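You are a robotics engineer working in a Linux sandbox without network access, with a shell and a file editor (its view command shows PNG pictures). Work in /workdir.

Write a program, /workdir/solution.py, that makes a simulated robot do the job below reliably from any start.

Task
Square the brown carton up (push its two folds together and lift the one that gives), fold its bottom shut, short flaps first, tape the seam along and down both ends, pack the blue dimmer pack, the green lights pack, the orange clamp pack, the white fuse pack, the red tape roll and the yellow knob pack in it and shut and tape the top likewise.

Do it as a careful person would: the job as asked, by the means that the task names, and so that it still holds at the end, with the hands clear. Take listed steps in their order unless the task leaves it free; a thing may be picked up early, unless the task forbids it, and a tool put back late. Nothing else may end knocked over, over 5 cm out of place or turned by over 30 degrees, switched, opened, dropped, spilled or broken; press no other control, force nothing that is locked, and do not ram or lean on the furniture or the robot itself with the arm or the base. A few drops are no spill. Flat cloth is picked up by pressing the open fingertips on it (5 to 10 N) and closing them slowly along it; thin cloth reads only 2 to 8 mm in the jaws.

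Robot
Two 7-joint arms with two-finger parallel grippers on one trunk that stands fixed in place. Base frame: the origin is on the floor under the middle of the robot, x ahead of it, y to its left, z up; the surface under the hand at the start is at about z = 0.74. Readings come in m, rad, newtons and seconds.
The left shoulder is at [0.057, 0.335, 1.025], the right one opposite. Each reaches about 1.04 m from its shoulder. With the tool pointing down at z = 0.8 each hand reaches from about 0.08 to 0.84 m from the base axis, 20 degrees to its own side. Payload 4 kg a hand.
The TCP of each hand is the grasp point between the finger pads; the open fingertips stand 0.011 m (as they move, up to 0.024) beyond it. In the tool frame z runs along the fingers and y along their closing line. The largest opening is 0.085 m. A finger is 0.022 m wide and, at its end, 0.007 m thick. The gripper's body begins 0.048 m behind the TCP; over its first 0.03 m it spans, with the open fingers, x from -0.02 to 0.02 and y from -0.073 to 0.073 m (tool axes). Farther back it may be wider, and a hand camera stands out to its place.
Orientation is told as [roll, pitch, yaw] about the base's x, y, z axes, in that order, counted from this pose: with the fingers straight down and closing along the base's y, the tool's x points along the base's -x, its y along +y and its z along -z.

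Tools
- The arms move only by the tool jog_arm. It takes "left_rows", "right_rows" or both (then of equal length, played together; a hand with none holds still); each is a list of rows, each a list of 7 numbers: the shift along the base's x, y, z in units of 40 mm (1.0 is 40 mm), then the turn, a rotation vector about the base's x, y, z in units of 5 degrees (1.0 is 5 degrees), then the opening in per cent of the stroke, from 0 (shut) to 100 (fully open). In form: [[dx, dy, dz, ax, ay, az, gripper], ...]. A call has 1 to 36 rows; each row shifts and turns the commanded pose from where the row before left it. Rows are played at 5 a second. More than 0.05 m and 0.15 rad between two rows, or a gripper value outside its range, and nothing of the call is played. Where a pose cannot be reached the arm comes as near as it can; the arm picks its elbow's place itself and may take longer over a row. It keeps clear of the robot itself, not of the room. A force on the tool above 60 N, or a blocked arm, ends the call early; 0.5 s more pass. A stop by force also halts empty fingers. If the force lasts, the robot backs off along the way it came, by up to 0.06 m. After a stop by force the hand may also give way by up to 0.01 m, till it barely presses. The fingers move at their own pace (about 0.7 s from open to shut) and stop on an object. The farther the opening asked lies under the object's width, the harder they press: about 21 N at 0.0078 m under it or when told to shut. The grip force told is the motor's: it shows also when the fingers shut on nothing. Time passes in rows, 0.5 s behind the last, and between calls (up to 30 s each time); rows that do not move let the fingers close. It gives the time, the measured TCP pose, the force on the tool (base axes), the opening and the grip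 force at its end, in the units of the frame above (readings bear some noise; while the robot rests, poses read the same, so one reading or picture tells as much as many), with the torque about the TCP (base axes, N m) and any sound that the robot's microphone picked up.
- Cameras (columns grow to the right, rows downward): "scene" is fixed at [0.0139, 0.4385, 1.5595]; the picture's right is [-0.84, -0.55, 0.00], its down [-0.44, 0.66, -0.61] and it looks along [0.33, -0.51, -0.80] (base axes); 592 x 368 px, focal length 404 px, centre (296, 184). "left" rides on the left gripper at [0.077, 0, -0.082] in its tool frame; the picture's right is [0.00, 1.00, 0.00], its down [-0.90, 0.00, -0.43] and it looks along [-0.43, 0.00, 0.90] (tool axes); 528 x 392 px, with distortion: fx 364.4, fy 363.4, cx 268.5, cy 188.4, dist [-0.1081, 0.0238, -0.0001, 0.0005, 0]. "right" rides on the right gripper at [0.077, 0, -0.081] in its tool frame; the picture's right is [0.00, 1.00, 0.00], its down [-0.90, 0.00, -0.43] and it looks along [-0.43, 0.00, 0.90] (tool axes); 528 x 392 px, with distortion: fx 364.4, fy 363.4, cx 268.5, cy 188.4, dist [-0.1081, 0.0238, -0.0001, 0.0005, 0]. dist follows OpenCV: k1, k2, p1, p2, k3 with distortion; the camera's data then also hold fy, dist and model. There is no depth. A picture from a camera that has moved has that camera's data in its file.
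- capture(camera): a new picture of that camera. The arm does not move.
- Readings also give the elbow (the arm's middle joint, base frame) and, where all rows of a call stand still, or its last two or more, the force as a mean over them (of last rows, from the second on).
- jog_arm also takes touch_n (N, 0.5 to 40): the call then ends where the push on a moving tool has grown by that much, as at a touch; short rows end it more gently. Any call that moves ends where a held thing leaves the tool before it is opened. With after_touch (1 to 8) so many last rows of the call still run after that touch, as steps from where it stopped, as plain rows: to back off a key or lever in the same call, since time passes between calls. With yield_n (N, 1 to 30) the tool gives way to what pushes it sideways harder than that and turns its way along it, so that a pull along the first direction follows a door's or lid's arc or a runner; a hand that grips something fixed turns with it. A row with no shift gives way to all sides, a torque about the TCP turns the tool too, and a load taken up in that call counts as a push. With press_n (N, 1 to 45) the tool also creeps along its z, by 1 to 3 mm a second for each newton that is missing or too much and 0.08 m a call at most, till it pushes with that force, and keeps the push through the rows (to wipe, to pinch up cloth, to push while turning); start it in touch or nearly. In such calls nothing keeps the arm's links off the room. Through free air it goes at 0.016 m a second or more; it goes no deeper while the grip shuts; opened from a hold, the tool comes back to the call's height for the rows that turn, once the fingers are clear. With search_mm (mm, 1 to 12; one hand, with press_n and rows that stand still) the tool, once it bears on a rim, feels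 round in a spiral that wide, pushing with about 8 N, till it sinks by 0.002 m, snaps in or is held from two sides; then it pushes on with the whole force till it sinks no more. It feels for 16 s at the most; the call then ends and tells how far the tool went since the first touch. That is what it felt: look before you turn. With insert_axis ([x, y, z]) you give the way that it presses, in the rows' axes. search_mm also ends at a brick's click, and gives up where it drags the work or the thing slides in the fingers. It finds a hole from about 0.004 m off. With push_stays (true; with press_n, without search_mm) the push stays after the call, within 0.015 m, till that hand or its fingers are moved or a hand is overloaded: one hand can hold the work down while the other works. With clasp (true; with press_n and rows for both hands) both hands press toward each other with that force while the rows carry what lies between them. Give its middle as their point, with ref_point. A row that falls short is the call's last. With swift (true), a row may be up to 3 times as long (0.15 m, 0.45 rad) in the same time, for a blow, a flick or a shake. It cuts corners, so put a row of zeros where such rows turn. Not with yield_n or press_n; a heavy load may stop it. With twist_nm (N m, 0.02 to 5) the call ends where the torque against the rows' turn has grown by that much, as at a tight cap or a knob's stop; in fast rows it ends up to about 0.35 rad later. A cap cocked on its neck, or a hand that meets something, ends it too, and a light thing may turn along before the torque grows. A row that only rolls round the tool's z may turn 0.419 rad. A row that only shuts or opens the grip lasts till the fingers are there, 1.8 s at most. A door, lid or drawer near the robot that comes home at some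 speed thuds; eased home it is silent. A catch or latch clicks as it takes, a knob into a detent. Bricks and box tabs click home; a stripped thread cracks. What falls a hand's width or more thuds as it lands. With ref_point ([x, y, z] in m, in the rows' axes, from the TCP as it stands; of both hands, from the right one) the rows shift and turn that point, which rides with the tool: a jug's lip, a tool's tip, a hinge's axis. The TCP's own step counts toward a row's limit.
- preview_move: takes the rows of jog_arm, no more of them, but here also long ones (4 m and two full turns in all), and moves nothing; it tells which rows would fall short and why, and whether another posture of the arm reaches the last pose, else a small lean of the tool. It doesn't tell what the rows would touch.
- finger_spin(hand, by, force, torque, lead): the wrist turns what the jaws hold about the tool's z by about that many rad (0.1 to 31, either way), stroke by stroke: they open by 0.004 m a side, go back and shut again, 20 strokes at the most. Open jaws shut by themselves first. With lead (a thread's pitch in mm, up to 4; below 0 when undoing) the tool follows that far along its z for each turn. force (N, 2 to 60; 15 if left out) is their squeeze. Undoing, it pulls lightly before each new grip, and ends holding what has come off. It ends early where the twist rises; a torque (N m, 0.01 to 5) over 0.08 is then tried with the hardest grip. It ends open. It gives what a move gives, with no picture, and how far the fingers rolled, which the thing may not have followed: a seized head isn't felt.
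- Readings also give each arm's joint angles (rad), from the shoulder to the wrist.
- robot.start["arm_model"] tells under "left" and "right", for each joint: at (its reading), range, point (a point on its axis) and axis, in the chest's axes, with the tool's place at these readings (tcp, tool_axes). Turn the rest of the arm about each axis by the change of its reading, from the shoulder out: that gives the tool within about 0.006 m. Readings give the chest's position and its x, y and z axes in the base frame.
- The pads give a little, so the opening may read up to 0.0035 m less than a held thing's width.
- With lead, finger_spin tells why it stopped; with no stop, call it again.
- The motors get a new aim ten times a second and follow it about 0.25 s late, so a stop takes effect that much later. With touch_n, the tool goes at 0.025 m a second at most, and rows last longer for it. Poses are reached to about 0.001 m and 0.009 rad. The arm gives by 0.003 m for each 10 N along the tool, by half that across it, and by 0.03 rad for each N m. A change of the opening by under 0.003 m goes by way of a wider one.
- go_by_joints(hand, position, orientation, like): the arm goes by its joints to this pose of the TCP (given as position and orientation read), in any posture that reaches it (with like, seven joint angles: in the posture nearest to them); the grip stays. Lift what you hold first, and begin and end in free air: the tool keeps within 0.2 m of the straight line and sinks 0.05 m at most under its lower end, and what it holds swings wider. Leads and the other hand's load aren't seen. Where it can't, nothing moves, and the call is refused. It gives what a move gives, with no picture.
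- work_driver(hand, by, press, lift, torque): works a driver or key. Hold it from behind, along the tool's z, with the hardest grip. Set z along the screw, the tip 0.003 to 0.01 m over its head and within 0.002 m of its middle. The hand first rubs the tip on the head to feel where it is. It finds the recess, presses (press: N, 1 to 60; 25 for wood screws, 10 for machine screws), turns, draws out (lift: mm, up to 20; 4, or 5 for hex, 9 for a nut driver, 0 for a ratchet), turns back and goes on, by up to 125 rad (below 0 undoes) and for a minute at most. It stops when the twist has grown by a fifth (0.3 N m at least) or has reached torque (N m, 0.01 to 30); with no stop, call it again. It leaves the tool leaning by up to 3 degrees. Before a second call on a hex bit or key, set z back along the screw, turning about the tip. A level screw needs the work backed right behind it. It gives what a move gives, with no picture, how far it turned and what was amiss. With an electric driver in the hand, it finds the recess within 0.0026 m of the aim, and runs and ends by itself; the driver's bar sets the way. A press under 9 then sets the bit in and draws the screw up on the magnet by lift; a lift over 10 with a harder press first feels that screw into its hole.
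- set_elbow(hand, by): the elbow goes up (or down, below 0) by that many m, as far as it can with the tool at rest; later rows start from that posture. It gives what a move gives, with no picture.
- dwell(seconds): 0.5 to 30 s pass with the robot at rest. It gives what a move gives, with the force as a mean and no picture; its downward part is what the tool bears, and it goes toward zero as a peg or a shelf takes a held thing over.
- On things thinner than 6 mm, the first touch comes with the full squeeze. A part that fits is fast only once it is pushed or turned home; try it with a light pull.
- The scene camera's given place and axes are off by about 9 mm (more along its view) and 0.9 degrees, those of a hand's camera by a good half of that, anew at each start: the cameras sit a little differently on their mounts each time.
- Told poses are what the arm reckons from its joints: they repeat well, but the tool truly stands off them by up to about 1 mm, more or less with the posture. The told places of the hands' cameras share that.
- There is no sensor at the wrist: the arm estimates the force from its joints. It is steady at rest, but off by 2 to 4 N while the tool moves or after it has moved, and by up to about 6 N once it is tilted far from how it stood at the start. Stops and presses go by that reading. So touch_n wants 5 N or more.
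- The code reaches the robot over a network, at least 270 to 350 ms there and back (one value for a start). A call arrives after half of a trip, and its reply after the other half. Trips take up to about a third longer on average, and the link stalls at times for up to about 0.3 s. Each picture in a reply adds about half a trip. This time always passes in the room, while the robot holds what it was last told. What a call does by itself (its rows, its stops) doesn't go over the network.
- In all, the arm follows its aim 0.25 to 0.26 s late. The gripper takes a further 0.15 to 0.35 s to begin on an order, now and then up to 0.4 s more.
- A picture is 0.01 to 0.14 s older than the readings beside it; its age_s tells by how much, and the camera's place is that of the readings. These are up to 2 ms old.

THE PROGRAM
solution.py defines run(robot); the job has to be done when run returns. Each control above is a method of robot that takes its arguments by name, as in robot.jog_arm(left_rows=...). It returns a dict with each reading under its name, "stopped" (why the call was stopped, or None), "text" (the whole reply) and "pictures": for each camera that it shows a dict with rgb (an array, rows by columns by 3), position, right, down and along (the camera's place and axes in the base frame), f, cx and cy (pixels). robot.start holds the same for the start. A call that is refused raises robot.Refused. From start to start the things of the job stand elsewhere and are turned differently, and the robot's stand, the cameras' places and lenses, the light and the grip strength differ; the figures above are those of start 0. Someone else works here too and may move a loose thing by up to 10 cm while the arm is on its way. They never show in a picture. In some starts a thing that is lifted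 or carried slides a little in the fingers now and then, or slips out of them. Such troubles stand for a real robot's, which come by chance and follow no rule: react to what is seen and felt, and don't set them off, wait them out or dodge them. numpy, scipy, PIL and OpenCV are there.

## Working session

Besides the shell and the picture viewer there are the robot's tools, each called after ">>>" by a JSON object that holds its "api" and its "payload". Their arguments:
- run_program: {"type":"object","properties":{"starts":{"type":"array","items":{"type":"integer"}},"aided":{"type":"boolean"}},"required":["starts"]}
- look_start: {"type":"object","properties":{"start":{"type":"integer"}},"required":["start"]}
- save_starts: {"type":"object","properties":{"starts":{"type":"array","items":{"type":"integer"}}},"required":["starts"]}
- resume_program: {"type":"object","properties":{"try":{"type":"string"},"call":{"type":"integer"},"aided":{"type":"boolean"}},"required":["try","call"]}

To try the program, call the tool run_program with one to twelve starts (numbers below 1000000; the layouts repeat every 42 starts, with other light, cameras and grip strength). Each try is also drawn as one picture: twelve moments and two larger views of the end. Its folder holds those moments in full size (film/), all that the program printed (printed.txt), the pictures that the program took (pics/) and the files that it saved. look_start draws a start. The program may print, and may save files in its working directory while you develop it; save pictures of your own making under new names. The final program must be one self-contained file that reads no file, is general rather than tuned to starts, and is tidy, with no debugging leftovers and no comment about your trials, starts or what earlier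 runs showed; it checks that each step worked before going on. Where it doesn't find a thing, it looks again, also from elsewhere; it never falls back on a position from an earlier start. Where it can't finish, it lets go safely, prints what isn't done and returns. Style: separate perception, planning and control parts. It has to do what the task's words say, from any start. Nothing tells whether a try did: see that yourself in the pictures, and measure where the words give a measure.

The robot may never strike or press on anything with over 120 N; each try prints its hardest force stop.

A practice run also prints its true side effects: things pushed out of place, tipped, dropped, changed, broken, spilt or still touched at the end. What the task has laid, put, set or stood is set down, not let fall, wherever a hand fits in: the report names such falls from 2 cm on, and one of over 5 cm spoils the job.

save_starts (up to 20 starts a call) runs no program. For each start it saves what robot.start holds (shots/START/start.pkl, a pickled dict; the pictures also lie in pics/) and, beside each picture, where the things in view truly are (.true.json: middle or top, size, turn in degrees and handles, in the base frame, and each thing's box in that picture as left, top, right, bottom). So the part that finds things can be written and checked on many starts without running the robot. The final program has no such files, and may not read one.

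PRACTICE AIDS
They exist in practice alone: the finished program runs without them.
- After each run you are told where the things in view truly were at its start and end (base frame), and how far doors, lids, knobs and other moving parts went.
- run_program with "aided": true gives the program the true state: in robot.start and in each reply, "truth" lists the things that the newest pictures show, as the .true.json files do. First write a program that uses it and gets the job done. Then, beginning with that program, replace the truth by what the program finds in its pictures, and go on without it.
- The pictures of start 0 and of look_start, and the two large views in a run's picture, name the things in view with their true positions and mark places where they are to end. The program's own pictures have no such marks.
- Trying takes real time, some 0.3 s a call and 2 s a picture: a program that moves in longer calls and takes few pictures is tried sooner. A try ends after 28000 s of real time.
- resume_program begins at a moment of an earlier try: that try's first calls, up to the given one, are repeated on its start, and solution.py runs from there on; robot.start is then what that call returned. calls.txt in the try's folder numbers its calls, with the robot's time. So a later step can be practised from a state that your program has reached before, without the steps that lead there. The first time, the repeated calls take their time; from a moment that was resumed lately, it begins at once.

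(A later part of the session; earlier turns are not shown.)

```bash
cd /workdir; cat src/c_moves.py
```

```text
# ---------------------------------------------------------------- planning: the moves
# A move is a dict of the ways in which each hand can do its part, mostly in the frame of the thing worked on.
# The flat carton's frame lies on the table under the middle of its lower long wall, y toward the left fold.
# The squared carton's frame is in its middle, x along the seam, z toward the end that is being worked on.
# The tape gun's frame is in its roller, x toward the nose, y toward the roll.

CLASP_OPENING = 0.06
STRADDLE_OPENING = 0.07
HOLD_OPENING = 0.04
GUN_OPENING = 0.055
TURNING_STYLES = ((1, 33, 60), (1, 33, 72), (1, 47, 60), (1, 47, 72), (1, 60, 72), (-1, 60, 33), (-1, 60, 47), (-1, 60, 60))

GUN_SWIVEL = 21.7                                                                       # of the gun in the fingers
GUN_PICK = frame((-0.188, 0.0335, 0), ry(-14) @ rz(180) @ DOWN)                         # the hand on the lying gun
GUN_GRIP = frame((-0.1946, 0.0335, -0.005), ry(-14 - GUN_SWIVEL) @ rz(180) @ DOWN)      # its handle's end against the palm
GUN_NOSE = vec(0.012, 0, -GUN_HALF)
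GUN_BALLS = np.array([(0, 0, 0, 0.028), (-0.05, 0.025, 0, 0.035), (-0.105, 0.058, 0, 0.06), (-0.16, 0.035, 0, 0.03),
                      (-0.24, 0.0335, 0, 0.02), (-0.285, 0.0335, 0, 0.027)])
GUN_LOAD = np.column_stack([apply(inverse(GUN_GRIP), GUN_BALLS[:, :3]), GUN_BALLS[:, 3]])


def sighting(point, distance, R):
    """The hand's pose at which a point lies `distance` from its camera, amid what the fingers leave clear of the picture."""
    return with_point(point, R @ DOWN, (0.077 - distance * sin(16), 0, distance * cos(16) - 0.082))


def surveying(point, yaw, pitch):
    return [Way(abs(more) / 40, view=sighting(point, distance, rz(yaw) @ ry(pitch + more)))
            for distance, more in ((0.43, 0), (0.41, 12), (0.45, -12))]


def viewing(hand, point, distance, yaw, side=None):
    """Look at a point from above, or from `side`; best with the picture's rows along the bearing `yaw`."""
    tilts = (0, 15, 30) if side is None else (50, 35)
    side = unit(vec(0.06 - point[0], 0.335 * SIDE[hand] - point[1], 0)) if side is None else side
    return {hand: [Way(cost + abs(tilt - tilts[0]) / 60,
                       view=sighting(point, distance + more, about(np.cross(EZ, side), tilt) @ rz(yaw + turn) @ ry(10)))
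                   for turn, cost, more in ((-90, 0, 0), (90, 0, 0), (0, 0.3, 0.03), (180, 0.3, 0.03)) for tilt in tilts]}


def parking(hand, work):
    """Hold the hand high on its own side, well away from the place of work."""
    spots = [vec(x, y * SIDE[hand], 1.12) for x, y in ((0.4, 0.36), (0.36, 0.46), (0.32, 0.56), (0.28, 0.66))]
    return {hand: [Way(abs(turn) / 400 + 0.1 * i + 8 * max(0, 0.42 - norm((spot - work)[:2])), park=frame(spot, rz(turn) @ DOWN))
                   for i, spot in enumerate(spots) for turn in (0, -90, 90, 180)]}


def dragging(start, goal):
    """Slide the flat carton over the table under the open fingertips of both hands; failing that, of one."""
    def way(y, turn, lean, cost):
        def tips(z):
            return with_point((0, y, z), rz(turn) @ ry(-lean) @ DOWN, (-FINGER * np.sign(lean), 0, tip_depth(STROKE)))

        return Way(cost + lean / 100, hover=start @ tips(0.12), above=start @ tips(0.025), press=start @ tips(0.004),
                   drag=course @ tips(0.004), clear=goal @ tips(0.1))

    course = [blend(start, goal, share) for share in np.linspace(0, 1, 4)]
    return [{hand: [way(y, turn * SIDE[hand], lean, cost) for turn, lean in ((0, 0), (0, 20), (-50, 20), (-90, 20))] for hand, y in spots.items()}
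            for cost, spots in ((0, {'left': 0.04, 'right': -0.18}), (12, {'right': -0.07}), (12, {'left': -0.07}))]


def squaring(higher=0.0):
    """Push the folds together till the right one rises, lead it up and then past upright, as card springs back."""
    def left(y, lean):
        return with_point((0, y, 2 * FINGER * sin(lean)), rx(-lean) @ rz(-90) @ DOWN, (-FINGER, 0, tip_depth(CLASP_OPENING)))

    def right(y, z, lean, finger, yaw):
        side = finger * (STROKE / 2 + 0.001 * (finger + 1)) * cos(yaw)
        return with_point((0, y, z), rx(lean) @ rz(yaw) @ DOWN, (0, side, tip_depth(STROKE)))

    def inward(a):
        return np.interp(a, (8, 20, 45), (0.025, 0.008, 0.002)), 0.11 * (1 - cos(a))

    def backing(a):
        return left(LENGTH / 2 - sum(inward(a)), np.interp(a, (20, 50, 90), (9, 13, 26)))

    def lifting(a, yaw):
        press, slide = inward(a)
        rise = WIDTH * sin(a) + np.interp(a, (8, 20, 90), (0.0087 + higher, 0.0024, -0.001))
        return right(-LENGTH / 2 - slide + press - WIDTH * cos(a), rise, 25, -1, yaw)

    def leaning(a, lean, yaw):
        return right(-LENGTH / 2 - 0.115 + STROKE - WIDTH * cos(a), 0.0035 + 0.137 * sin(a), lean, 1, yaw)

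    opening, rising, over = (4, 8, 12, 16, 20), (30, 45, 60, 75, 90), np.linspace(99, 137, 5)
    near, up = left(LENGTH / 2 + 0.007, 9), backing(90)
    away = shifted(up, (0, 0.16, 0.24))
    ways = {'left': [Way(hover=raised(near, 0.12), above=raised(near, 0.02), down=near, push=backing(0),
                         open=[backing(a) for a in opening], rise=[backing(a) for a in rising], level=[up] * 2,
                         leave=[shifted(up, (0, 0.03, 0)), away], over=[away] * 5, back=[away] * 3)], 'right': []}
    for yaw in (0, 180):
        near, up = right(-LENGTH / 2 - WIDTH - 0.010, 0.0087 + higher, 25, -1, yaw), leaning(90, 0, yaw)
        ways['right'].append(Way(
            hover=raised(near, 0.12), above=raised(near, 0.02), down=near, push=lifting(0, yaw),
            open=[lifting(a, yaw) for a in opening], rise=[lifting(a, yaw) for a in rising],
            level=[leaning(90, 25, yaw), up], leave=[up] * 2, over=[leaning(a, 0, yaw) for a in over],
            back=[leaning(115, 0, yaw), up, raised(up, 0.08)]))
    return ways


def wall_grip(normal, lean, slant, side, point):
    """Both fingertips on a wall; the hand stands `slant` degrees off it, toward `lean`, and may rock past 90."""
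    R = axes_from(-(normal * sin(slant) + lean * cos(slant)), side * (normal * cos(slant) - lean * sin(slant)))
    edge = np.sign(cos(slant))
    return with_point(point + lean * FINGER * edge, R, (-FINGER * side * edge, 0, tip_depth(CLASP_OPENING)))


def clasping(course, goal, axis, half, middle, styles):
    """Clasp the carton by the two walls that face along `axis` and lead it through `course`.

    A style is the direction that the hand leans to, the side of its camera and its slant at each pose.
    """
    ways = {hand: [] for hand in HANDS}
    for hand, (lean, side, slants) in itertools.product(HANDS, styles):
        normal, slants = axis * SIDE[hand], np.broadcast_to(slants, len(course))
        grips = [pose @ wall_grip(normal, lean, slant, side, middle + normal * (half - 0.006)) for pose, slant in zip(course, slants)]
        near, part = (shifted(grips[i], course[i][:3, :3] @ normal * 0.028) for i in (0, -1))
        ways[hand].append(Way(goal=goal, hover=raised(near, 0.1), near=near, clasp=grips[0], course=grips[1:-1],
                              land=grips[-1], part=part, clear=raised(part, 0.1)))
    return ways


def skimming(poses, corners, lifts):
    """The poses with the carton's lowest corner so far over the table."""
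    return [raised(pose, TABLE_Z + lift - apply(pose, corners)[:, 2].min())
            for pose, lift in zip(poses, np.broadcast_to(lifts, len(poses)))]


def standing_up(start, goal):
    poses = skimming([blend(start, goal, share) for share in np.linspace(0, 1, 10)], TUBE.corners, 0.015)
    leans = [EZ * sin(a) - EY * cos(a) for a in (20, 40, 60, 80)]
    styles = [(lean, side, slant) for lean in leans for side, slant in ((1, 33), (1, 47), (-1, 66))]
    return clasping([start] + poses + [goal], goal, EX, END, vec(0, 0, 0), styles)


def turning_over(start, middle):
    """Bring the carton to the pose `middle`, and turn it there end over end."""
    poses = [blend(start, middle, share) for share in np.linspace(0, 1, 4)]
    poses += [middle @ frame(R=ry(a)) for a in np.linspace(0, 180, 13)[1:]]
    shares = np.r_[np.zeros(5), np.linspace(0, 1, 13)[1:], 1]
    lifts = np.interp(shares[1:-1], (0, 0.3, 0.8, 1), (0.015, 0.05, 0.06, 0.03))
    course = [start] + skimming(poses, BOTTOM_TAPED.corners, lifts) + skimming(poses[-1:], BOTTOM_TAPED.corners, 0)
    styles = [(EZ, side, np.interp(shares, (0, 0.3, 0.7, 1), (first, 80, 100, 180 - last)))
              for side, first, last in TURNING_STYLES]
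    return clasping(course, course[-1] @ frame(R=ry(180)), EY, WIDTH / 2 + CARD, EZ * -0.028, styles)


def reaching_sides():
    """The first part of turning the carton over."""
    return {hand: [Way(hover=way['hover'], near=way['near']) for way in ways]
            for hand, ways in turning_over(np.eye(4), np.eye(4)).items()}


def swinging(start, goal, lift):
    """Pinch a long flap and swing the empty carton round by it; one move for each hand."""
    course = [raised(blend(start, goal, share), lift) for share in np.linspace(0, 1, 5)]
    grips = [frame((0, side * (WIDTH + CARD) / 2, RIM + 0.05), ry(pitch) @ rz(turn) @ DOWN)
             for side, turn, pitch in itertools.product((-1, 1), (0, 180), (0, -25, 25))]
    back = frame((0, 0, -0.07))
    return [{hand: [Way(hover=start @ grip @ back, pinch=start @ grip, lift=course[0] @ grip, course=course[1:] @ grip,
                        land=goal @ grip, clear=goal @ grip @ back) for grip in grips]} for hand in ('right', 'left')]


def hinge_of(side):
    """For the carton's sides in the order +x, +y, -x, -y: the outward direction, and the middle of the upper flap's crease."""
    outward = rz(90 * side) @ EX
    return outward, outward * vec(LENGTH + CARD, WIDTH + CARD, 0) / 2 + EZ * (RIM if side % 2 else RIM - CARD)


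def leaning_out(outward, lean, aside):
    return about(outward, aside) @ axes_from(-(EZ * cos(lean) + outward * sin(lean)), outward)


def folding(side, shape, last, radius, leans):
    """Push a flap in with shut fingers. `leans` holds choices of (outward, sideways) lean of the hand."""
    def tip(angle, lean, aside):
        run, face = EZ * cos(angle) - outward * sin(angle), outward * cos(angle) + EZ * sin(angle)
        R = leaning_out(outward, np.interp(angle, (110, 135), (lean, min(lean, 9))), aside)
        point = hinge + run * np.interp(angle, (0, 90), (0.05, radius)) + face * (CARD / 2 + FINGER * abs(face @ R[:, 0]))
        return with_point(point, R, (0, 0, tip_depth(0)))

    (outward, hinge), first = hinge_of(side), min(shape[1 + side], 0)
    return [Way(abs(lean[1]) / 100 + 0.4 * (lean[0] < 10), hover=shifted(tip(first, *lean), outward * 0.025 + EZ * 0.04),
                beside=shifted(tip(first, *lean), outward * 0.025), start=[tip(0, *lean), tip(24, *lean)],
                fold=[tip(a, *lean) for a in np.linspace(24, last, 8)[1:]],
                back=[tip(a, *lean) for a in np.linspace(last, 40, 5)[1:]] + [shifted(tip(40, *lean), outward * 0.04 + EZ * 0.06)])
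            for lean in leans]


def short_flaps(shape, empty):
    """In the empty carton they can be folded so far that they stay level."""
    last, leans = (152, ((15, 0), (2, 0))) if empty else (112, ((15, 0), (15, -20), (2, 0), (2, -20)))
    return {hand: folding(1 - SIDE[hand], shape, last, 0.05, leans) for hand in HANDS}


def long_leans(hand):
    return (30, 0), (45, 0), (30, -20 * SIDE[hand]), (30, 20 * SIDE[hand])


def long_flaps(shape, hands=HANDS):
    return {hand: folding(2 - SIDE[hand], shape, 97, 0.04, long_leans(hand)) for hand in hands}


def spreading(shape):
    """Bend both long flaps a little outward from inside, so that the short ones pass between them."""
    def ways(side, leans):
        def finger(angle, lean, aside):
            edge = hinge + (FLAP + CARD / 2) * (EZ * cos(angle) - outward * sin(angle))
            return with_point(edge - outward * CARD / 2, leaning_out(outward, lean, aside), (FINGER, 0, tip_depth(0) - 0.02))

        (outward, hinge), first = hinge_of(side), max(shape[1 + side], 0) + 12
        return [Way(abs(lean[1]) / 100, hover=raised(finger(first, *lean), 0.06), inside=finger(first, *lean),
                    spread=[finger(0, *lean), finger(-22, *lean)], back=[finger(5, *lean), raised(finger(5, *lean), 0.05)]) for lean in leans]

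    return {hand: ways(2 - SIDE[hand], long_leans(hand)) for hand in HANDS}


def pressing(spot, depth, opening, turns, height=0.09):
    """The left hand's fingertips come down on a spot of the carton's top, with any of the turns given."""
    return {'left': [Way(cost, **{stage: with_point((*spot, TOP + z), R @ DOWN, (0, 0, tip_depth(opening)))
                                  for stage, z in (('hover', height), ('press', -depth))}) for R, cost in turns]}


def keeping_short_flaps():
    return pressing((0, 0.028), 0.009, STROKE, [(rx(-3) @ rz(-90), 0), (rx(-10) @ rz(-90), 0.3)])


def straddling():
    """Hold both long flaps down, a finger on each."""
    turns = [(rz(yaw) @ ry(-lean), abs(yaw) / 150) for yaw, lean in ((0, 8), (0, 15), (-25, 8), (-25, 15), (-40, 22))]
    return pressing((-0.047, 0), 0.007, STRADDLE_OPENING, turns, 0.07)


def steadying():
    """Hold the carton down behind the gun."""
    turns = [(rz(yaw) @ rx(-lean) @ rz(-90), yaw / 150 + abs(lean - 30) / 50) for yaw in (0, 30) for lean in (30, 45)]
    return pressing((0.045, 0.02), 0.007, HOLD_OPENING, turns, 0.05)


def taping():
    """Roll up the far end, along the seam and down the near end, and tilt the blade into the tape."""
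    def at(*marks):
        return [frame((x, 0, TOP + z), ry(pitch) @ rx(90)) @ GUN_GRIP for x, z, pitch in marks]

    out, on = END + ROLLER, ROLLER - 0.004
    middle = Way(along=at((0.03, on, 86), (0, on, 74), (-0.03, on - 0.002, 62), (-0.06, on - 0.004, 50), (-0.09, on - 0.006, 38)))
    near = Way(corner=at((-0.09, on - 0.006, 38), (0.002 - END, on, 37), (-out, on + 0.003, 37), (-out - 0.009, 0.002, 37),
                         (-out - 0.008, -0.014, 37)),
               press=at((0.008 - out, -0.014, 37)), leg=at((0.008 - out, -0.046, 37)),
               cut=at((0.008 - out, -0.046, 55), (0.008 - out, -0.046, 61)),
               leave=at((-out - 0.012, -0.044, 58), (-out - 0.025, -0.036, 66), (-out - 0.03, -0.01, 70)))
    return {'right': [Way(then=(middle, near), hover=at((out + 0.015, 0.08, 68)),
                          beside=at((out + 0.018, 0.03, 74), (out + 0.018, -0.015, 86), (out + 0.015, -0.048, 86)),
                          press=at((out - 0.014, -0.048, 86)), leg=at((out - 0.014, -0.01, 86)),
                          corner=at((out - 0.005, 0.004, 86), (END + 0.003, ROLLER, 86), (END - 0.006, on + 0.003, 86), (END - 0.016, on, 86)),
                          along=at((0.03, on, 86)))]}


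def starting_tape():
    """The left hand holds the flaps down while the right one begins to tape."""
    move = taping()
    rest = len(move['right'][0].path) - 1
    return {'left': [Way(way.cost, hover=way['hover'], press=[way['press'][0]] * rest) for way in straddling()['left']], **move}


def tilted_gun(grip, angle):
    """The hand's pose when it keeps its pitch while the gun, held by `grip`, turns about its nose on the table."""
    return frame(GUN_NOSE + ry(angle) @ (place(grip) - GUN_NOSE), GUN_PICK[:3, :3])


def taking_gun():
    """Lift the handle with a light grip, so that the gun swivels till the handle's end rests against the palm."""
    swivel = [tilted_gun(GUN_PICK, a) for a in np.linspace(0, GUN_SWIVEL, 5)[1:]]
    return {'right': [Way(hover=raised(GUN_PICK, 0.12), above=raised(GUN_PICK, 0.03), grip=GUN_PICK, swivel=swivel,
                          lift=raised(swivel[-1], 0.13))]}


def setting_down(lower):
    """Set a held thing down through these poses of the hand."""
    return Way(hover=raised(lower[0], 0.1), above=raised(lower[0], 0.01), lower=lower, clear=raised(lower[-1], 0.12))


def laying_gun():
    return setting_down([tilted_gun(GUN_GRIP, a) for a in np.linspace(GUN_SWIVEL, 0.6, 5)])


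def good_grip(good):
    """The hand on a good, across its width; it leans so that it keeps clear of the carton's end."""
    _, width, height = good.size
    pitch = np.interp(abs(good.along), (0.02, 0.021, 0.045, 0.062), (-12, 12, 12, 20))
    grip = with_point((0, 0, height / 2 - min(0.022, height - 0.006)), ry(pitch) @ rz(180) @ DOWN,
                      (FINGER * np.sign(pitch), 0, tip_depth(width)))
    grip[0, 3] = 0.012 * sin(pitch)
    return grip


def putting(good, box):
    """Set a held good on its place in the carton: the ways, for either hand."""
    facings = (0, 180) if abs(good.along) < 0.02 else (0,) if good.along < 0 else (180,)
    puts = [box @ good.slot @ frame((0, 0, 0.001), rz(facing)) @ good_grip(good) for facing in facings]
    overs = [raised(put, place(box)[2] + RIM + FLAP + 0.06 - place(put)[2]) for put in puts]
    return [Way(over=over, put=put, clear=over) for put, over in zip(puts, overs)]


def packing(good, pose, box):
    """The same, beginning with taking the good."""
    ways = []
    for way, turn in itertools.product(putting(good, box), range(0, 360, 90 if good.size[0] == good.size[1] else 180)):
        pick, over = pose @ frame(R=rz(turn)) @ good_grip(good), way['over'][0]
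        up = blend(pick, over, 0.15)
        up[2, 3] = over[2, 3]
        ways.append(Way(hover=raised(pick, 0.1), above=raised(pick, 0.03), grip=pick, lift=raised(pick, 0.07), up=up, **way.stages))
    return ways
```

```bash
cd /workdir; cat src/e1_pictures.py src/e3_seeing.py
```

```text
# ---------------------------------------------------------------- perception: pictures

BEARINGS = 16                       # directions in which edges are told apart
MARGIN = 24                         # px by which a picture grows when its distortion is taken out
WHITE = (0.2, 0.11)                 # chroma of white under the room's light
HUES = {                            # middle and spread of the hue; strengths at which it begins to count, and counts fully
    'red': (0, 11, 0.12, 0.24), 'orange': (27, 7, 0.12, 0.24), 'wood': (41, 6, 0.3, 0.5), 'brown': (42, 9, 0.12, 0.24),
    'yellow': (58, 7, 0.12, 0.24), 'green': (165, 22, 0.12, 0.24), 'blue': (208, 11, 0.12, 0.24)}


def finger_hulls(opening):
    """Corners (tool frame) of convex parts that cover the fingers and their links."""
    y, z = opening / 2, tip_depth(opening)
    parts = ([(y - 0.001, z + 0.005), (y + 0.01, z + 0.005), (y + 0.018, z - 0.042), (y - 0.001, z - 0.042)],
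             [(y - 0.001, z - 0.032), (y + 0.04, z - 0.04), (0.075, -0.058), (0.005, -0.058)])
    return [np.array([(x, side * a, b) for a, b in part for x in (-0.014, 0.014)]) for part in parts for side in (1, -1)]


@functools.lru_cache(None)
def edge_kernel(bearing):
    """Answers to a short straight edge that runs along this bearing."""
    v, u = np.mgrid[-10:11, -10:11]
    along, across = u * cos(bearing) + v * sin(bearing), v * cos(bearing) - u * sin(bearing)
    kernel = across * np.exp(-(across / 1.1) ** 2 / 2 - (along / 4.5) ** 2 / 2)
    return np.float32(2 * kernel / np.abs(kernel).sum())


class View:
    """One picture without its distortion, the camera's pose, and which pixels the robot leaves clear."""

    def __init__(self, picture, mount):
        u, _, vt = np.linalg.svd(np.column_stack([picture[axis] for axis in ('right', 'down', 'along')]))
        self.told = frame(picture['position'], u @ vt)
        self.pose = self.told @ mount
        lens = np.array([(picture['f'], 0, picture['cx']), (0, picture.get('fy', picture['f']), picture['cy']), (0, 0, 1.0)])
        self.K = lens + MARGIN * np.outer((1, 1, 0), EZ)
        rows, columns = picture['rgb'].shape[:2]
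        u, v = cv2.initUndistortRectifyMap(lens, np.array(picture.get('dist', np.zeros(5)), float), None, self.K,
                                           (columns + 2 * MARGIN, rows + 2 * MARGIN), cv2.CV_32F)
        self.rgb = cv2.remap(np.ascontiguousarray(picture['rgb']), u, v, cv2.INTER_CUBIC, borderMode=cv2.BORDER_REPLICATE)
        self.clear = np.uint8((u > 2) & (u < columns - 3) & (v > 2) & (v < rows - 3))
        self.maps = {}

    def pixels(self, points):
        """Column, row and depth of points in the base frame."""
        u, v, depth = np.moveaxis(apply(inverse(self.pose), points) @ self.K.T, -1, 0)
        return u / np.maximum(depth, 0.005), v / np.maximum(depth, 0.005), depth

    def hide_hull(self, corners):
        u, v, _ = self.pixels(corners)
        cv2.fillConvexPoly(self.clear, cv2.convexHull(np.int32(np.column_stack([u, v]))), 0)

    def hide_balls(self, balls):
        for u, v, depth, radius in zip(*self.pixels(balls[:, :3]), balls[:, 3]):
            if depth > 2 * radius:
                cv2.circle(self.clear, (int(u), int(v)), int(1.1 * radius * self.K[0, 0] / depth), 0, -1)

    def index(self, u, v):
        """Where these pixels lie in a flattened map; those outside come to lie on its empty border."""
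        rows, columns = self.clear.shape
        return np.clip(v + 0.5, 0, rows - 1).astype(np.int32) * columns + np.clip(u + 0.5, 0, columns - 1).astype(np.int32)

    def at(self, image, points):
        return image.ravel()[self.index(*self.pixels(points)[:2])]

    def halved(self):
        """The same at half the size, for things so near that their edges are soft."""
        view = copy.copy(self)
        view.rgb, view.K, view.maps = cv2.pyrDown(self.rgb), np.diag([0.5, 0.5, 1]) @ self.K, {}
        view.clear = np.ascontiguousarray(self.clear[::2, ::2])
        view.clear[-1], view.clear[:, -1] = 0, 0
        return view

    def edges(self, slack):
        """For each bearing, by how many per cent an edge within `slack` px of a pixel stands out from its surroundings."""
        if 'edges' not in self.maps:
            r, g, b = np.moveaxis(np.log(self.rgb + np.float32(20)), -1, 0)
            image = np.dstack([(r + g + b) / 3, 1.5 * (r - g), 1.2 * (g - b)])
            answers = [norm(cv2.filter2D(image, -1, edge_kernel(180 * i / BEARINGS)), axis=2) for i in range(BEARINGS)]
            level = cv2.GaussianBlur(np.mean(answers, 0), (0, 0), 5)
            self.maps['edges'] = [np.uint8(100 * a * a / (a * a + (0.025 + 1.2 * level) ** 2) + 0.5) for a in answers]
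        if slack not in self.maps:
            disc = cv2.getStructuringElement(cv2.MORPH_ELLIPSE, (2 * slack + 1,) * 2)
            wide = (cv2.GaussianBlur(np.float32(cv2.dilate(a, disc)), (0, 0), 0.6 + slack / 3) for a in self.maps['edges'])
            self.maps[slack] = np.array([np.int8(np.rint((a - cv2.blur(a, (31 + 4 * slack,) * 2)) * self.clear)) for a in wide])
        return self.maps[slack]

    def chroma(self):
        """Each pixel's colour, apart from its brightness: how far toward red, and how far from blue toward green."""
        if 'chroma' not in self.maps:
            r, g, b = np.moveaxis(np.log(cv2.GaussianBlur(self.rgb, (0, 0), 0.8) + np.float32(6)), -1, 0)
            self.maps['chroma'] = r - (g + b) / 2 - WHITE[0], 0.866 * (g - b) - WHITE[1]
        return self.maps['chroma']

    def colour(self, name):
        """How much each pixel is of the colour named, from 0 to 1."""
        if name not in self.maps:
            x, y = self.chroma()
            hue, strength = atan2(y, x), np.hypot(x, y)
            if name == 'white':
                like = np.clip(2 - strength / 0.12, 0, 1) * np.clip(self.rgb.mean(2) / 40 - 1.5, 0, 1)
            else:
                middle, scatter, dull, full = HUES[name]
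                like = np.exp(-(wrap(hue - middle) / scatter) ** 2 / 2) * np.clip((strength - dull) / (full - dull), 0, 1)
            self.maps[name] = np.float32(like * self.clear)
        return self.maps[name]

    def features(self):
        """Rays (camera frame) to marked points of the picture, and their descriptors."""
        if 'features' not in self.maps:
            finder = cv2.SIFT_create(1500, contrastThreshold=0.015, enable_precise_upscale=True)
            points, descriptors = finder.detectAndCompute(cv2.cvtColor(self.rgb, cv2.COLOR_RGB2GRAY), cv2.erode(self.clear, np.ones((9, 9))))
            rays = np.reshape([(*point.pt, 1) for point in points], (-1, 3)) @ inverse(self.K).T
            self.maps['features'] = rays / norm(rays, axis=1, keepdims=True), descriptors
        return self.maps['features']


def ray_miss(A, B, a, b):
    """By what angle (rad) the rays a of a camera at A and b of one at B fail to meet."""
    a, b, base = a @ A[:3, :3].T, b @ B[:3, :3].T, unit(place(B) - place(A))
    across_a, across_b = np.cross(base, a), np.cross(base, b)
    return (across_a * b).sum(1) / np.sqrt((across_a ** 2 + across_b ** 2).sum(1))


def mount_error(views):
    """How a hand's camera sits off its told place: so that rays to the same points meet, from all these views."""
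    def mount(x):
        return frame(x[:3] * 0.003, Rotation.from_rotvec(x[3:] * 0.005).as_matrix())

    def misses(x, scatter):
        parts = [(ray_miss(A @ mount(x), B @ mount(x), a, b) / scatter, min(1, 25 / len(a))) for A, B, a, b in pairs]
        return np.concatenate([2 * x] + [np.sign(miss) * np.sqrt(weight * np.log1p(miss ** 2)) for miss, weight in parts])

    pairs = []
    for first, second in itertools.combinations(views, 2):
        (a, marks_a), (b, marks_b) = first.features(), second.features()
        if min(len(a), len(b)) < 8 or norm(place(first.told) - place(second.told)) < 0.04:
            continue
        i, j = np.reshape([(m.queryIdx, m.trainIdx) for m, rival in cv2.BFMatcher().knnMatch(marks_a, marks_b, k=2)
                           if m.distance < 0.7 * rival.distance], (-1, 2)).astype(int).T
        good = np.abs(ray_miss(first.told, second.told, a[i], b[j])) < 0.05
        if good.sum() >= 8:
            pairs.append((first.told, second.told, a[i[good]], b[j[good]]))
    x = np.zeros(6)
    for scatter in (0.008, 0.003, 0.0012):
        x = optimize.least_squares(misses, x, args=(scatter,)).x
    return mount(x)


# ---------------------------------------------------------------- perception: what the views tell

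def wood_border(views, places, along, inward):
    """Among the places, the one where wood begins: on the lines `along`, going `inward`."""
    def wood_and_clear(*steps):
        points = (places + vec(*steps)[:, None])[..., None, None] * inward + along + EZ * TABLE_Z
        return np.array([[view.at(view.colour('wood'), points) for view in views], [view.at(view.clear, points) for view in views]])

    def share(*steps):
        wood, clear = wood_and_clear(*steps).sum((1, 2, 4))
        return wood / np.maximum(clear, 1)

    wood, clear = wood_and_clear(0.008, -0.008)
    contrast = ndimage.uniform_filter1d(((wood[:, 0] - wood[:, 1]) * clear.prod(1)).sum((0, 2)), 7)
    contrast *= share(0.015, 0.03, 0.045) > 1.7 * share(-0.015, -0.04, -0.07, -0.1)
    return places[contrast.argmax()] if contrast.max() > 15 else None


def table_front(views):
    return wood_border(views, np.arange(0.1, 0.58, 0.002), np.arange(-0.6, 0.4, 0.01)[:, None] * EY, EX)


def table_end(views, front):
    """Where the table meets the wall on the robot's right."""
    return wood_border(views, np.arange(-0.98, -0.62, 0.002), np.arange(front + 0.02, front + 0.5, 0.005)[:, None] * EX, EY)


def likely(thing, fit):
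    """Whether enough of the model's edges and colour was found."""
    return fit.edges > (0.15 if thing.name == 'carton' else 0.25) and fit.colour > 0.4 and fit.seen > 0.25


def locate(thing, views, near, reach, turn):
    """Find a thing within `reach` (along x and y) and `turn` of a pose; a good may stand on its board or on the table."""
    shares = [view.at(view.clear, apply(near, thing.middle + 0.7 * (thing.corners - thing.middle))).mean() for view in views]
    fitter, shape = Fitter(thing, [view for view, share in zip(views, shares) if share >= 0.3 * max(shares)]), usual_shape(thing)
    levels = [stand(*place(near)[:2], yaw_of(near), thing, TABLE_Z + z) for z in (BOARD, 0)] if isinstance(thing, Good) else [near]
    fits = [fitter.finish(fitter.best_pose(level, shape, reach, turn), shape) for level in levels]
    fit = max(fits, key=lambda fit: (fit.edges + fitter.colour_weight * fit.colour) * fit.seen)
    return fit if likely(thing, fit) else None


def moved_by(thing, views, pose, shape):
    """How far, by views from close by, a thing seems to be from a pose."""
    fitter = Fitter(thing, [view.halved() for view in views] if thing.name == 'carton' else views)
    fit = fitter.finish(fitter.best_pose(pose, shape, (0.11, 0.11), 15, favour=0.03), shape, reshaping=False)
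    return distance_of(thing, fit.pose, pose) if likely(thing, fit) else np.inf


def lies_at(good, view, pose):
    """Whether a good is seen at about this pose, in the carton's shade."""
    fitter = Fitter(good, [view])
    fit = fitter.finish(fitter.best_pose(pose, (), (0.035, 0.035), 30), ())
    return fit.seen > 0.6 and fit.colour > 0.15 and fit.edges + fitter.colour_weight * fit.colour > 0.48


def taped(view, box, path):
    """At which points of a path round the carton the tape is seen: it is redder than the card beside it."""
    points = apply(box, np.asarray(path)[:, None] + vec(-0.05, -0.04, 0.04, 0.05, -0.01, 0, 0.01)[:, None] * EY)
    red = view.at(view.chroma()[0], points)
    return (np.median(red[:, 4:], 1) - np.median(red[:, :4], 1) > 0.13) & view.at(view.clear, points).all(1)


def seam_taped(view, box):
    """The share of the seam that is under tape."""
    return taped(view, box, [(x, 0, TOP + 0.001) for x in np.linspace(-0.085, 0.085, 18)]).mean()


def leg_length(view, box, end):
    """How far the tape runs down one end."""
    depths = np.arange(0.014, 0.09, 0.002)
    return depths[np.argmin(np.r_[taped(view, box, [(end * END, 0, TOP - z) for z in depths[:-1]]), False])]
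```

```bash
cd /workdir; cat src/e2_models.py; cat dev/pv.py
```

```text
# ---------------------------------------------------------------- perception: models
# A model is a thing's look in its own frame: solid blocks, which show edges and hide each other, and level rings.

Block = namedtuple('Block', 'pose half colour ends')                # ends: how plain the edges of its -z and +z ends are
Ring = namedtuple('Ring', 'centre inner outer colour')
Marks = namedtuple('Marks', 'points directions weights paints')     # what one camera should see of a model
Fit = namedtuple('Fit', 'pose shape edges colour seen')             # shares of edges and colour found, and of the thing in view

SLIT = 0.0025                       # each flap is narrower than its wall by twice this
BLOCK_EDGES = [(k, np.roll((0, a, b), k)) for k in range(3) for a in (-1, 1) for b in (-1, 1)]
SLACKS = np.array([0, 2, 4, 7, 11])


def block(low, high, colour=None, pose=np.eye(4), ends=(1, 1)):
    low, high = vec(*low), vec(*high)
    return Block(pose @ frame((low + high) / 2), np.abs(high - low) / 2, colour, ends)


def panel(pose, width, hinge, lower, upper):
    """A wall, which reaches along y and z from its pose, and its two flaps, folded toward -x by these angles."""
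    creases = [0.15 + 0.45 * abs(sin(angle)) for angle in (lower, upper)]
    return [block((-CARD / 2, -width, -hinge), (CARD / 2, width, hinge), 'brown', pose, creases)] + [
        block((-CARD / 2, SLIT - width, 0), (CARD / 2, width - SLIT, end * (FLAP + CARD / 2)), 'brown',
              pose @ frame((0, 0, end * hinge), ry(-end * angle)), (crease, 1)[::end])
        for end, angle, crease in zip((-1, 1), (lower, upper), creases)]


def flat_model():
    """The upper layer: a short wall and a long one, with their flaps."""
    return (panel(frame((0, (LENGTH - WIDTH) / 2, 0.0085), ry(-90)), WIDTH / 2, RIM - CARD, 0, 0)
            + panel(frame((0, -WIDTH, 0.011), ry(-90)), LENGTH / 2, RIM, 0, 0))


def carton_model(shut, shear, *angles):
    """The upper flaps are folded in by the angles given, in the order of their sides: +x, +y, -x, -y."""
    parts, half = [], vec(LENGTH + CARD, WIDTH + CARD) / 2
    skew = np.array([(1, sin(shear)), (0, cos(shear))])
    for i, angle in enumerate(angles):
        short = i % 2 == 0
        pose = frame((*(skew @ (half * (cos(90 * i), sin(90 * i)))), 0), rz(90 * i - shear * short))
        parts += panel(pose, *((WIDTH / 2, RIM - CARD) if short else (LENGTH / 2, RIM)), 90 * shut, angle)
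    return parts


def gun_model():
    """What shows from above of the gun on its side: roll, hub, handle and roller."""
    roll = vec(-0.105, 0.0605, 0.023)
    return [Ring(roll, 0.0385, 0.055, 'orange'), Ring(roll, 0, 0.0375, 'blue'), Ring(EZ * 0.027, 0, ROLLER, None),
            block((-0.297, 0.023, -0.009), (-0.167, 0.044, 0.01), 'blue')]


def good_model(good):
    colour = good.name.split()[0]
    if 'roll' in good.name:
        return [Ring(EZ * good.high[2], 0.015, good.high[0], colour)]
    return [block(good.low, good.high, colour)]


def model_of(thing, shape=()):
    if isinstance(thing, Carton):
        tape = block((-END, -TAPE / 2, TOP - 0.001), (END, TAPE / 2, TOP + 0.0015), 'orange', ends=(0, 0.5))
        return carton_model(thing.shut, *shape) + [tape] * (thing.long == 90)
    if isinstance(thing, Good):
        return good_model(thing)
    if thing is FLAT:
        return flat_model()
    if thing is LEAFLET:
        return [block((0, thing.low[1], 0), (0.003, thing.high[1], thing.high[2] / cos(LEAN)), 'white', frame(R=ry(LEAN)))]
    return gun_model() if thing is GUN else [block(thing.low, thing.high, 'blue')]


def usual_shape(thing):
    """Shear and flap angles of a carton that is as it should be."""
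    return vec(0, *(thing.short, thing.long) * 2) if isinstance(thing, Carton) else vec()


def spread(half, spacing):
    n = max(1, round(2 * half / spacing))
    return half * ((2 * np.arange(n) + 1) / n - 1)


def block_marks(part, eye, spacing):
    """Edges of a block that face the eye, as rows (point, direction, weight), and points of the faces that do."""
    eye = apply(inverse(part.pose), eye)
    facing = np.sign(eye) * (np.abs(eye) > part.half)
    edges, faces = [np.zeros((0, 7))], [np.zeros((0, 3))]
    for k, corner in BLOCK_EDGES:
        shown = (corner * facing > 0).sum()
        if shown and part.half[k] > 0.006:
            along = spread(part.half[k], spacing)[:, None] * np.eye(3)[k]
            plain = (1.0, 0.6)[shown - 1] * (part.ends[0], 1, part.ends[1])[corner[2] + 1]
            rest = np.tile([*part.pose[:3, k], plain * 2 * part.half[k] / len(along)], (len(along), 1))
            edges.append(np.hstack([apply(part.pose, corner * part.half + along), rest]))
    for k in np.flatnonzero(facing):
        if np.delete(part.half, k).min() > 0.006 and abs(eye[k]) - part.half[k] > 0.2 * norm(eye):
            grid = [[facing[k] * part.half[k]] if j == k else spread(part.half[j], 2 * spacing) for j in range(3)]
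            faces.append(apply(part.pose, list(itertools.product(*grid))))
    return np.vstack(edges), np.vstack(faces)


def ring_marks(ring, eye, spacing):
    def circle(radius):
        a = spread(np.pi * radius, spacing) / radius
        out = np.column_stack([np.cos(a), np.sin(a), 0 * a])
        return np.column_stack([ring.centre + radius * out, np.cross(EZ, out), np.full(len(a), spacing)])

    return np.vstack([circle(radius) for radius in (ring.inner, ring.outer) if radius]), circle((ring.inner + ring.outer) / 2)[:, :3]


def unhidden(points, eye, blocks):
    """Which points no block hides from the eye."""
    if not blocks:
        return np.ones(len(points), bool)
    into = inverse(np.array([part.pose for part in blocks]))
    half = np.array([part.half - 0.0005 for part in blocks])[:, None]
    start, end = (p @ into[:, :3, :3].transpose(0, 2, 1) + into[:, None, :3, 3] for p in (points, eye[None]))
    low, high = ((bound - start) / (end - start + 1e-12) for bound in (-half, half))
    enter, leave = np.minimum(low, high).max(2), np.maximum(low, high).min(2)
    return ~((enter < leave) & (leave > 0) & (enter < 1)).any(0)


def marks_of(model, pose, view, spacing):
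    eye = apply(inverse(pose), place(view.pose))
    blocks = [part for part in model if isinstance(part, Block)]
    parts = [(block_marks if isinstance(part, Block) else ring_marks)(part, eye, spacing) for part in model]
    edges = np.vstack([edges for edges, _ in parts])
    edges = edges[unhidden(edges[:, :3], eye, blocks)]
    sight = edges[:, :3] - eye
    weights = edges[:, 6] * norm(np.cross(edges[:, 3:6], sight), axis=1) / norm(sight, axis=1)
    paints = {colour: np.vstack([faces for part, (_, faces) in zip(model, parts) if part.colour == colour])
              for colour in {part.colour for part in model} - {None}}
    return Marks(edges[:, :3], edges[:, 3:6], weights, {c: p[unhidden(p, eye, blocks)] for c, p in paints.items()})


# ---------------------------------------------------------------- perception: fitting

def evidence(view, marks, poses, slack):
    """For each pose: length of the edges found, within `slack` m; length of those in view; share of the colour found."""
    cameras = np.float32(view.K @ (inverse(view.pose) @ poses)[:, :3])

    def project(points):
        u, v, depth = np.moveaxis(cameras[:, :, :3] @ np.float32(points.T) + cameras[:, :, 3:], 1, 0)
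        depth = np.maximum(depth, 0.005)
        return u / depth, v / depth, depth

    u, v, depth = project(marks.points)
    du, dv, dd = np.moveaxis(cameras[:, :, :3] @ np.float32(marks.directions.T), 1, 0)
    bearing = np.rint(np.arctan2(dv - v * dd, du - u * dd) * (BEARINGS / np.pi)).astype(np.int32) % BEARINGS
    index = view.index(u, v)
    pixels = slack * view.K[0, 0] / np.median(depth[len(poses) // 2])
    found = view.edges(int(SLACKS[np.abs(SLACKS - pixels).argmin()])).ravel()[bearing * view.clear.size + index] @ marks.weights / 100
    painted = [view.colour(colour).ravel()[view.index(*project(points)[:2])] for colour, points in marks.paints.items()]
    painted = np.hstack([np.zeros((len(poses), 0)), *painted])
    return found, view.clear.ravel()[index] @ marks.weights, painted.sum(1) / max(painted.shape[1], 1)


class Fitter:
    """Finds the pose, and for a carton the shape, at which a thing's model agrees best with some views."""

    def __init__(self, thing, views):
        self.thing, self.views = thing, views
        self.spacing = np.clip(thing.size.max() / 25, 0.004, 0.012)
        self.colour_weight = 0.6 if isinstance(thing, Good) else 0.25

    def marks(self, pose, shape, spacing=None):
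        model = model_of(self.thing, shape)
        return [marks_of(model, pose, view, spacing or self.spacing) for view in self.views]

    def measure(self, marks, poses, slack):
        """Edge length found and in view, colour found, and edge length in all."""
        chunks = np.array_split(poses, len(poses) // 2000 + 1)
        parts = np.array([np.hstack([evidence(view, m, chunk, slack) for chunk in chunks]) for view, m in zip(self.views, marks)])
        return *parts.sum(0), sum(m.weights.sum() for m in marks)

    def scores(self, marks, poses, slack):
        found, _, colour, length = self.measure(marks, poses, slack)
        return found / length + self.colour_weight * colour / len(self.views)

    def around(self, pose, xs, ys, yaws):
        """Poses on the same level: shifted, and turned about the thing's middle."""
        x, y, yaw = (a.ravel() for a in np.meshgrid(xs, ys, yaws))
        poses, middle = np.tile(pose, (len(x), 1, 1)), apply(pose, self.thing.middle)
        turns = Rotation.from_rotvec(np.radians(yaw)[:, None] * EZ).as_matrix()
        poses[:, :3, :3] = turns @ pose[:3, :3]
        poses[:, :3, 3] = turns @ (place(pose) - middle) + middle + np.column_stack([x, y, 0 * x])
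        return poses

    def turn_for(self, step):
        """The turn that moves the thing's ends by `step`."""
        return np.degrees(step / (0.45 * self.thing.size.max()))

    def settle(self, pose, shape, steps):
        """Climb to the best pose close by."""
        marks, grid = self.marks(pose, shape), np.arange(-2, 3)
        for step in steps:
            poses = self.around(pose, grid * step, grid * step, grid * self.turn_for(step))
            scores = self.scores(marks, poses, 0.5 * step)
            pose = poses[scores.argmax()]
        return scores.max(), pose

    def candidates(self, near, shape, reach, turn, count=10):
        """The likeliest of the poses within `reach` (along x and y) and `turn` of a pose, each from a place of its own."""
        step = np.clip(self.thing.size.max() / 28, 0.005, 0.01)
        xs, ys, yaws = (np.linspace(-r, r, int(2 * r / s) // 2 * 2 + 3) for r, s in zip((*reach, turn), (step, step, self.turn_for(step))))
        marks = self.marks(near, shape, 2.2 * self.spacing)
        poses = self.around(near, xs, ys, yaws)
        scores, best = self.scores(marks, poses, 0.7 * step), []
        ends = poses[:, :2] @ np.column_stack([self.thing.corners[[0, -1]], (1, 1)]).T
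        while len(best) < count and scores.max() > -1:
            best.append(scores.argmax())
            scores[np.abs(ends - ends[best[-1]]).max((1, 2)) < 2.2 * step] = -1
        return poses[best]

    def reshape(self, pose, shape, wide):
        """Try other values for the shear and for each flap's angle; what is usual is a little favoured."""
        usual = usual_shape(self.thing)
        for i in range(1 if self.thing.long == 90 else len(shape)):
            values = np.arange(-24, 109, 4) if wide and i else shape[i] + np.arange(-3, 4) * (1.6 if wide else 1.2 if i else 0.5)
            trials = [np.r_[shape[:i], value, shape[i + 1:]] for value in values]
            worths = []
            for trial in trials:
                found, seen, _, _ = self.measure(self.marks(pose, trial), pose[None], 0.002 if wide else 0)
                worths.append((found[0] - 0.12 * seen[0]) / len(self.views) - 0.012 * np.log1p(((trial[i] - usual[i]) / 6) ** 2))
            shape = trials[np.argmax(worths)]
        return shape

    def result(self, pose, shape):
        marks = self.marks(pose, shape)
        found, seen, colour = np.hstack([evidence(view, m, pose[None], 0) for view, m in zip(self.views, marks)])
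        shares = seen / [max(m.weights.sum(), 1e-3) for m in marks]
        return Fit(pose, shape, found.sum() / max(seen.sum(), 1e-3), colour.sum() / max(shares.sum(), 1e-3), shares.max())

    def best_pose(self, near, shape, reach, turn, favour=0.01):
        """The best pose far and wide; it has to beat the best one close by with `favour` to spare."""
        scores, poses = zip(*(self.settle(pose, shape, (0.004, 0.002)) for pose in (near, *self.candidates(near, shape, reach, turn))))
        return poses[np.argmax(np.r_[scores[0] + favour, scores[1:]])]

    def finish(self, pose, shape, reshaping=True):
        for wide in (True, False, False) if len(shape) and reshaping else ():
            shape = self.reshape(pose, shape, wide)
            _, pose = self.settle(pose, shape, (0.0012,))
        return self.result(self.settle(pose, shape, (0.001, 0.0004))[1], shape)
"""offline perception bench"""
import sys,time,glob,os,pickle
sys.path.insert(0,'/workdir/dev')
from data import *
for _f in sorted(glob.glob('/workdir/src/[a-c]_*.py'))+sorted(glob.glob('/workdir/src/e[0-9]_*.py')): exec(compile(open(_f).read(),_f,'exec'))
np.set_printoptions(precision=3,suppress=True,linewidth=170)
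_s=open('/workdir/dev/stub.py').read(); exec(_s[_s.index('def shear_of'):_s.index('class Eyes')])
_st=pickle.load(open('/workdir/shots/19/start.pkl','rb')); PL=Planner(_st,Room())
def tool(read,h): return frame(read[h+'_position'],Rotation.from_euler('xyz',read[h+'_orientation']).as_matrix()@DOWN)
def mkview(f,cam,read,mount=None):
    v=View(picture(f),np.eye(4)); v.file=f; v.cam=cam
    if mount is not None: v.pose=v.told@mount
    if cam!='scene':
        for c in finger_hulls(read[cam+'_width']): v.hide_hull(apply(tool(read,cam),c))
    for h in HANDS:
        if h!=cam: v.hide_balls(PL.chains[h].balls(np.array(read[h+'_joint angles'])))
    return v
def mounts(run):
    f=f'/workdir/runs/{run}/mounts.pkl'
    if not os.path.exists(f):
        L=load(run); M={d['cams'][0]:mount_error([mkview(*a) for a in zip(d['files'],d['cams'],d['reads'])]) for d in L if d['kind']=='calibrate'} or {h:mount_error([mkview(x,c,d['read']) for d in L for x,c in zip(d['files'],d['cams']) if c==h and d['kind'] in('bench','find','tape','calibrate')][:22]) for h in HANDS}
        M['scene']=np.eye(4); pickle.dump(M,open(f,'wb'))
    return pickle.load(open(f,'rb'))
def views(d):
    M=mounts(d['run']); return [mkview(f,c,r,M[c]) for f,c,r in zip(d['files'],d['cams'],d.get('reads') or [d['read']]*9)]
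def sheet(ims,cols,scale=1,out='/workdir/tmp/m.png'):
    ims=[cv2.resize(i,None,fx=scale,fy=scale,interpolation=cv2.INTER_AREA) if scale!=1 else i for i in ims]
    H=max(i.shape[0] for i in ims);W=max(i.shape[1] for i in ims)
    ims=[cv2.copyMakeBorder(i,0,H-i.shape[0],0,W-i.shape[1],0) for i in ims]
    while len(ims)%cols: ims.append(np.zeros_like(ims[0]))
    cv2.imwrite(out,np.vstack([np.hstack(ims[i:i+cols]) for i in range(0,len(ims),cols)])[...,::-1])
def draw(v,thing,pose,shape,colour=(0,255,0),im=None):
    im=v.rgb.copy() if im is None else im; m=marks_of(model_of(thing,shape),pose,v,0.004); u,w,_=v.pixels(apply(pose,m.points))
    for a,b in zip(u,w):
        if abs(a)<2000 and abs(b)<2000: cv2.circle(im,(int(a*16),int(b*16)),8,colour,-1,cv2.LINE_AA,4)
    return im
def label(im,t): cv2.putText(im,t,(4,18),0,0.6,(255,255,0),1,cv2.LINE_AA); return im
def thing_of(d):
    t=globals().get(d['thing']) or [g for g in GOODS if g.name==d['thing']][0]
    if t in (TUBE,OPEN):
        a=[x['now'] for n,x in d['truth'].items() if n.startswith(('brown carton left','brown carton right')) and n.endswith(('bottom' if t is TUBE else 'top')+' flap') and x['at']>=d['n']-12]
        if a and max(a)>45: t=BOTTOM_BEGUN if t is TUBE else TOP_BEGUN
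    return t
def error(thing,pose,T):
    per=90 if thing.name.startswith('yellow') else 360 if thing in (FLAT,GUN) else 180
    R=pose[:3,:3]@T[:3,:3].T
    return np.r_[(place(pose)-place(T))[:2]*1000, 0 if 'red' in thing.name else wrap(atan2(R[1,0],R[0,0]),per)]
```

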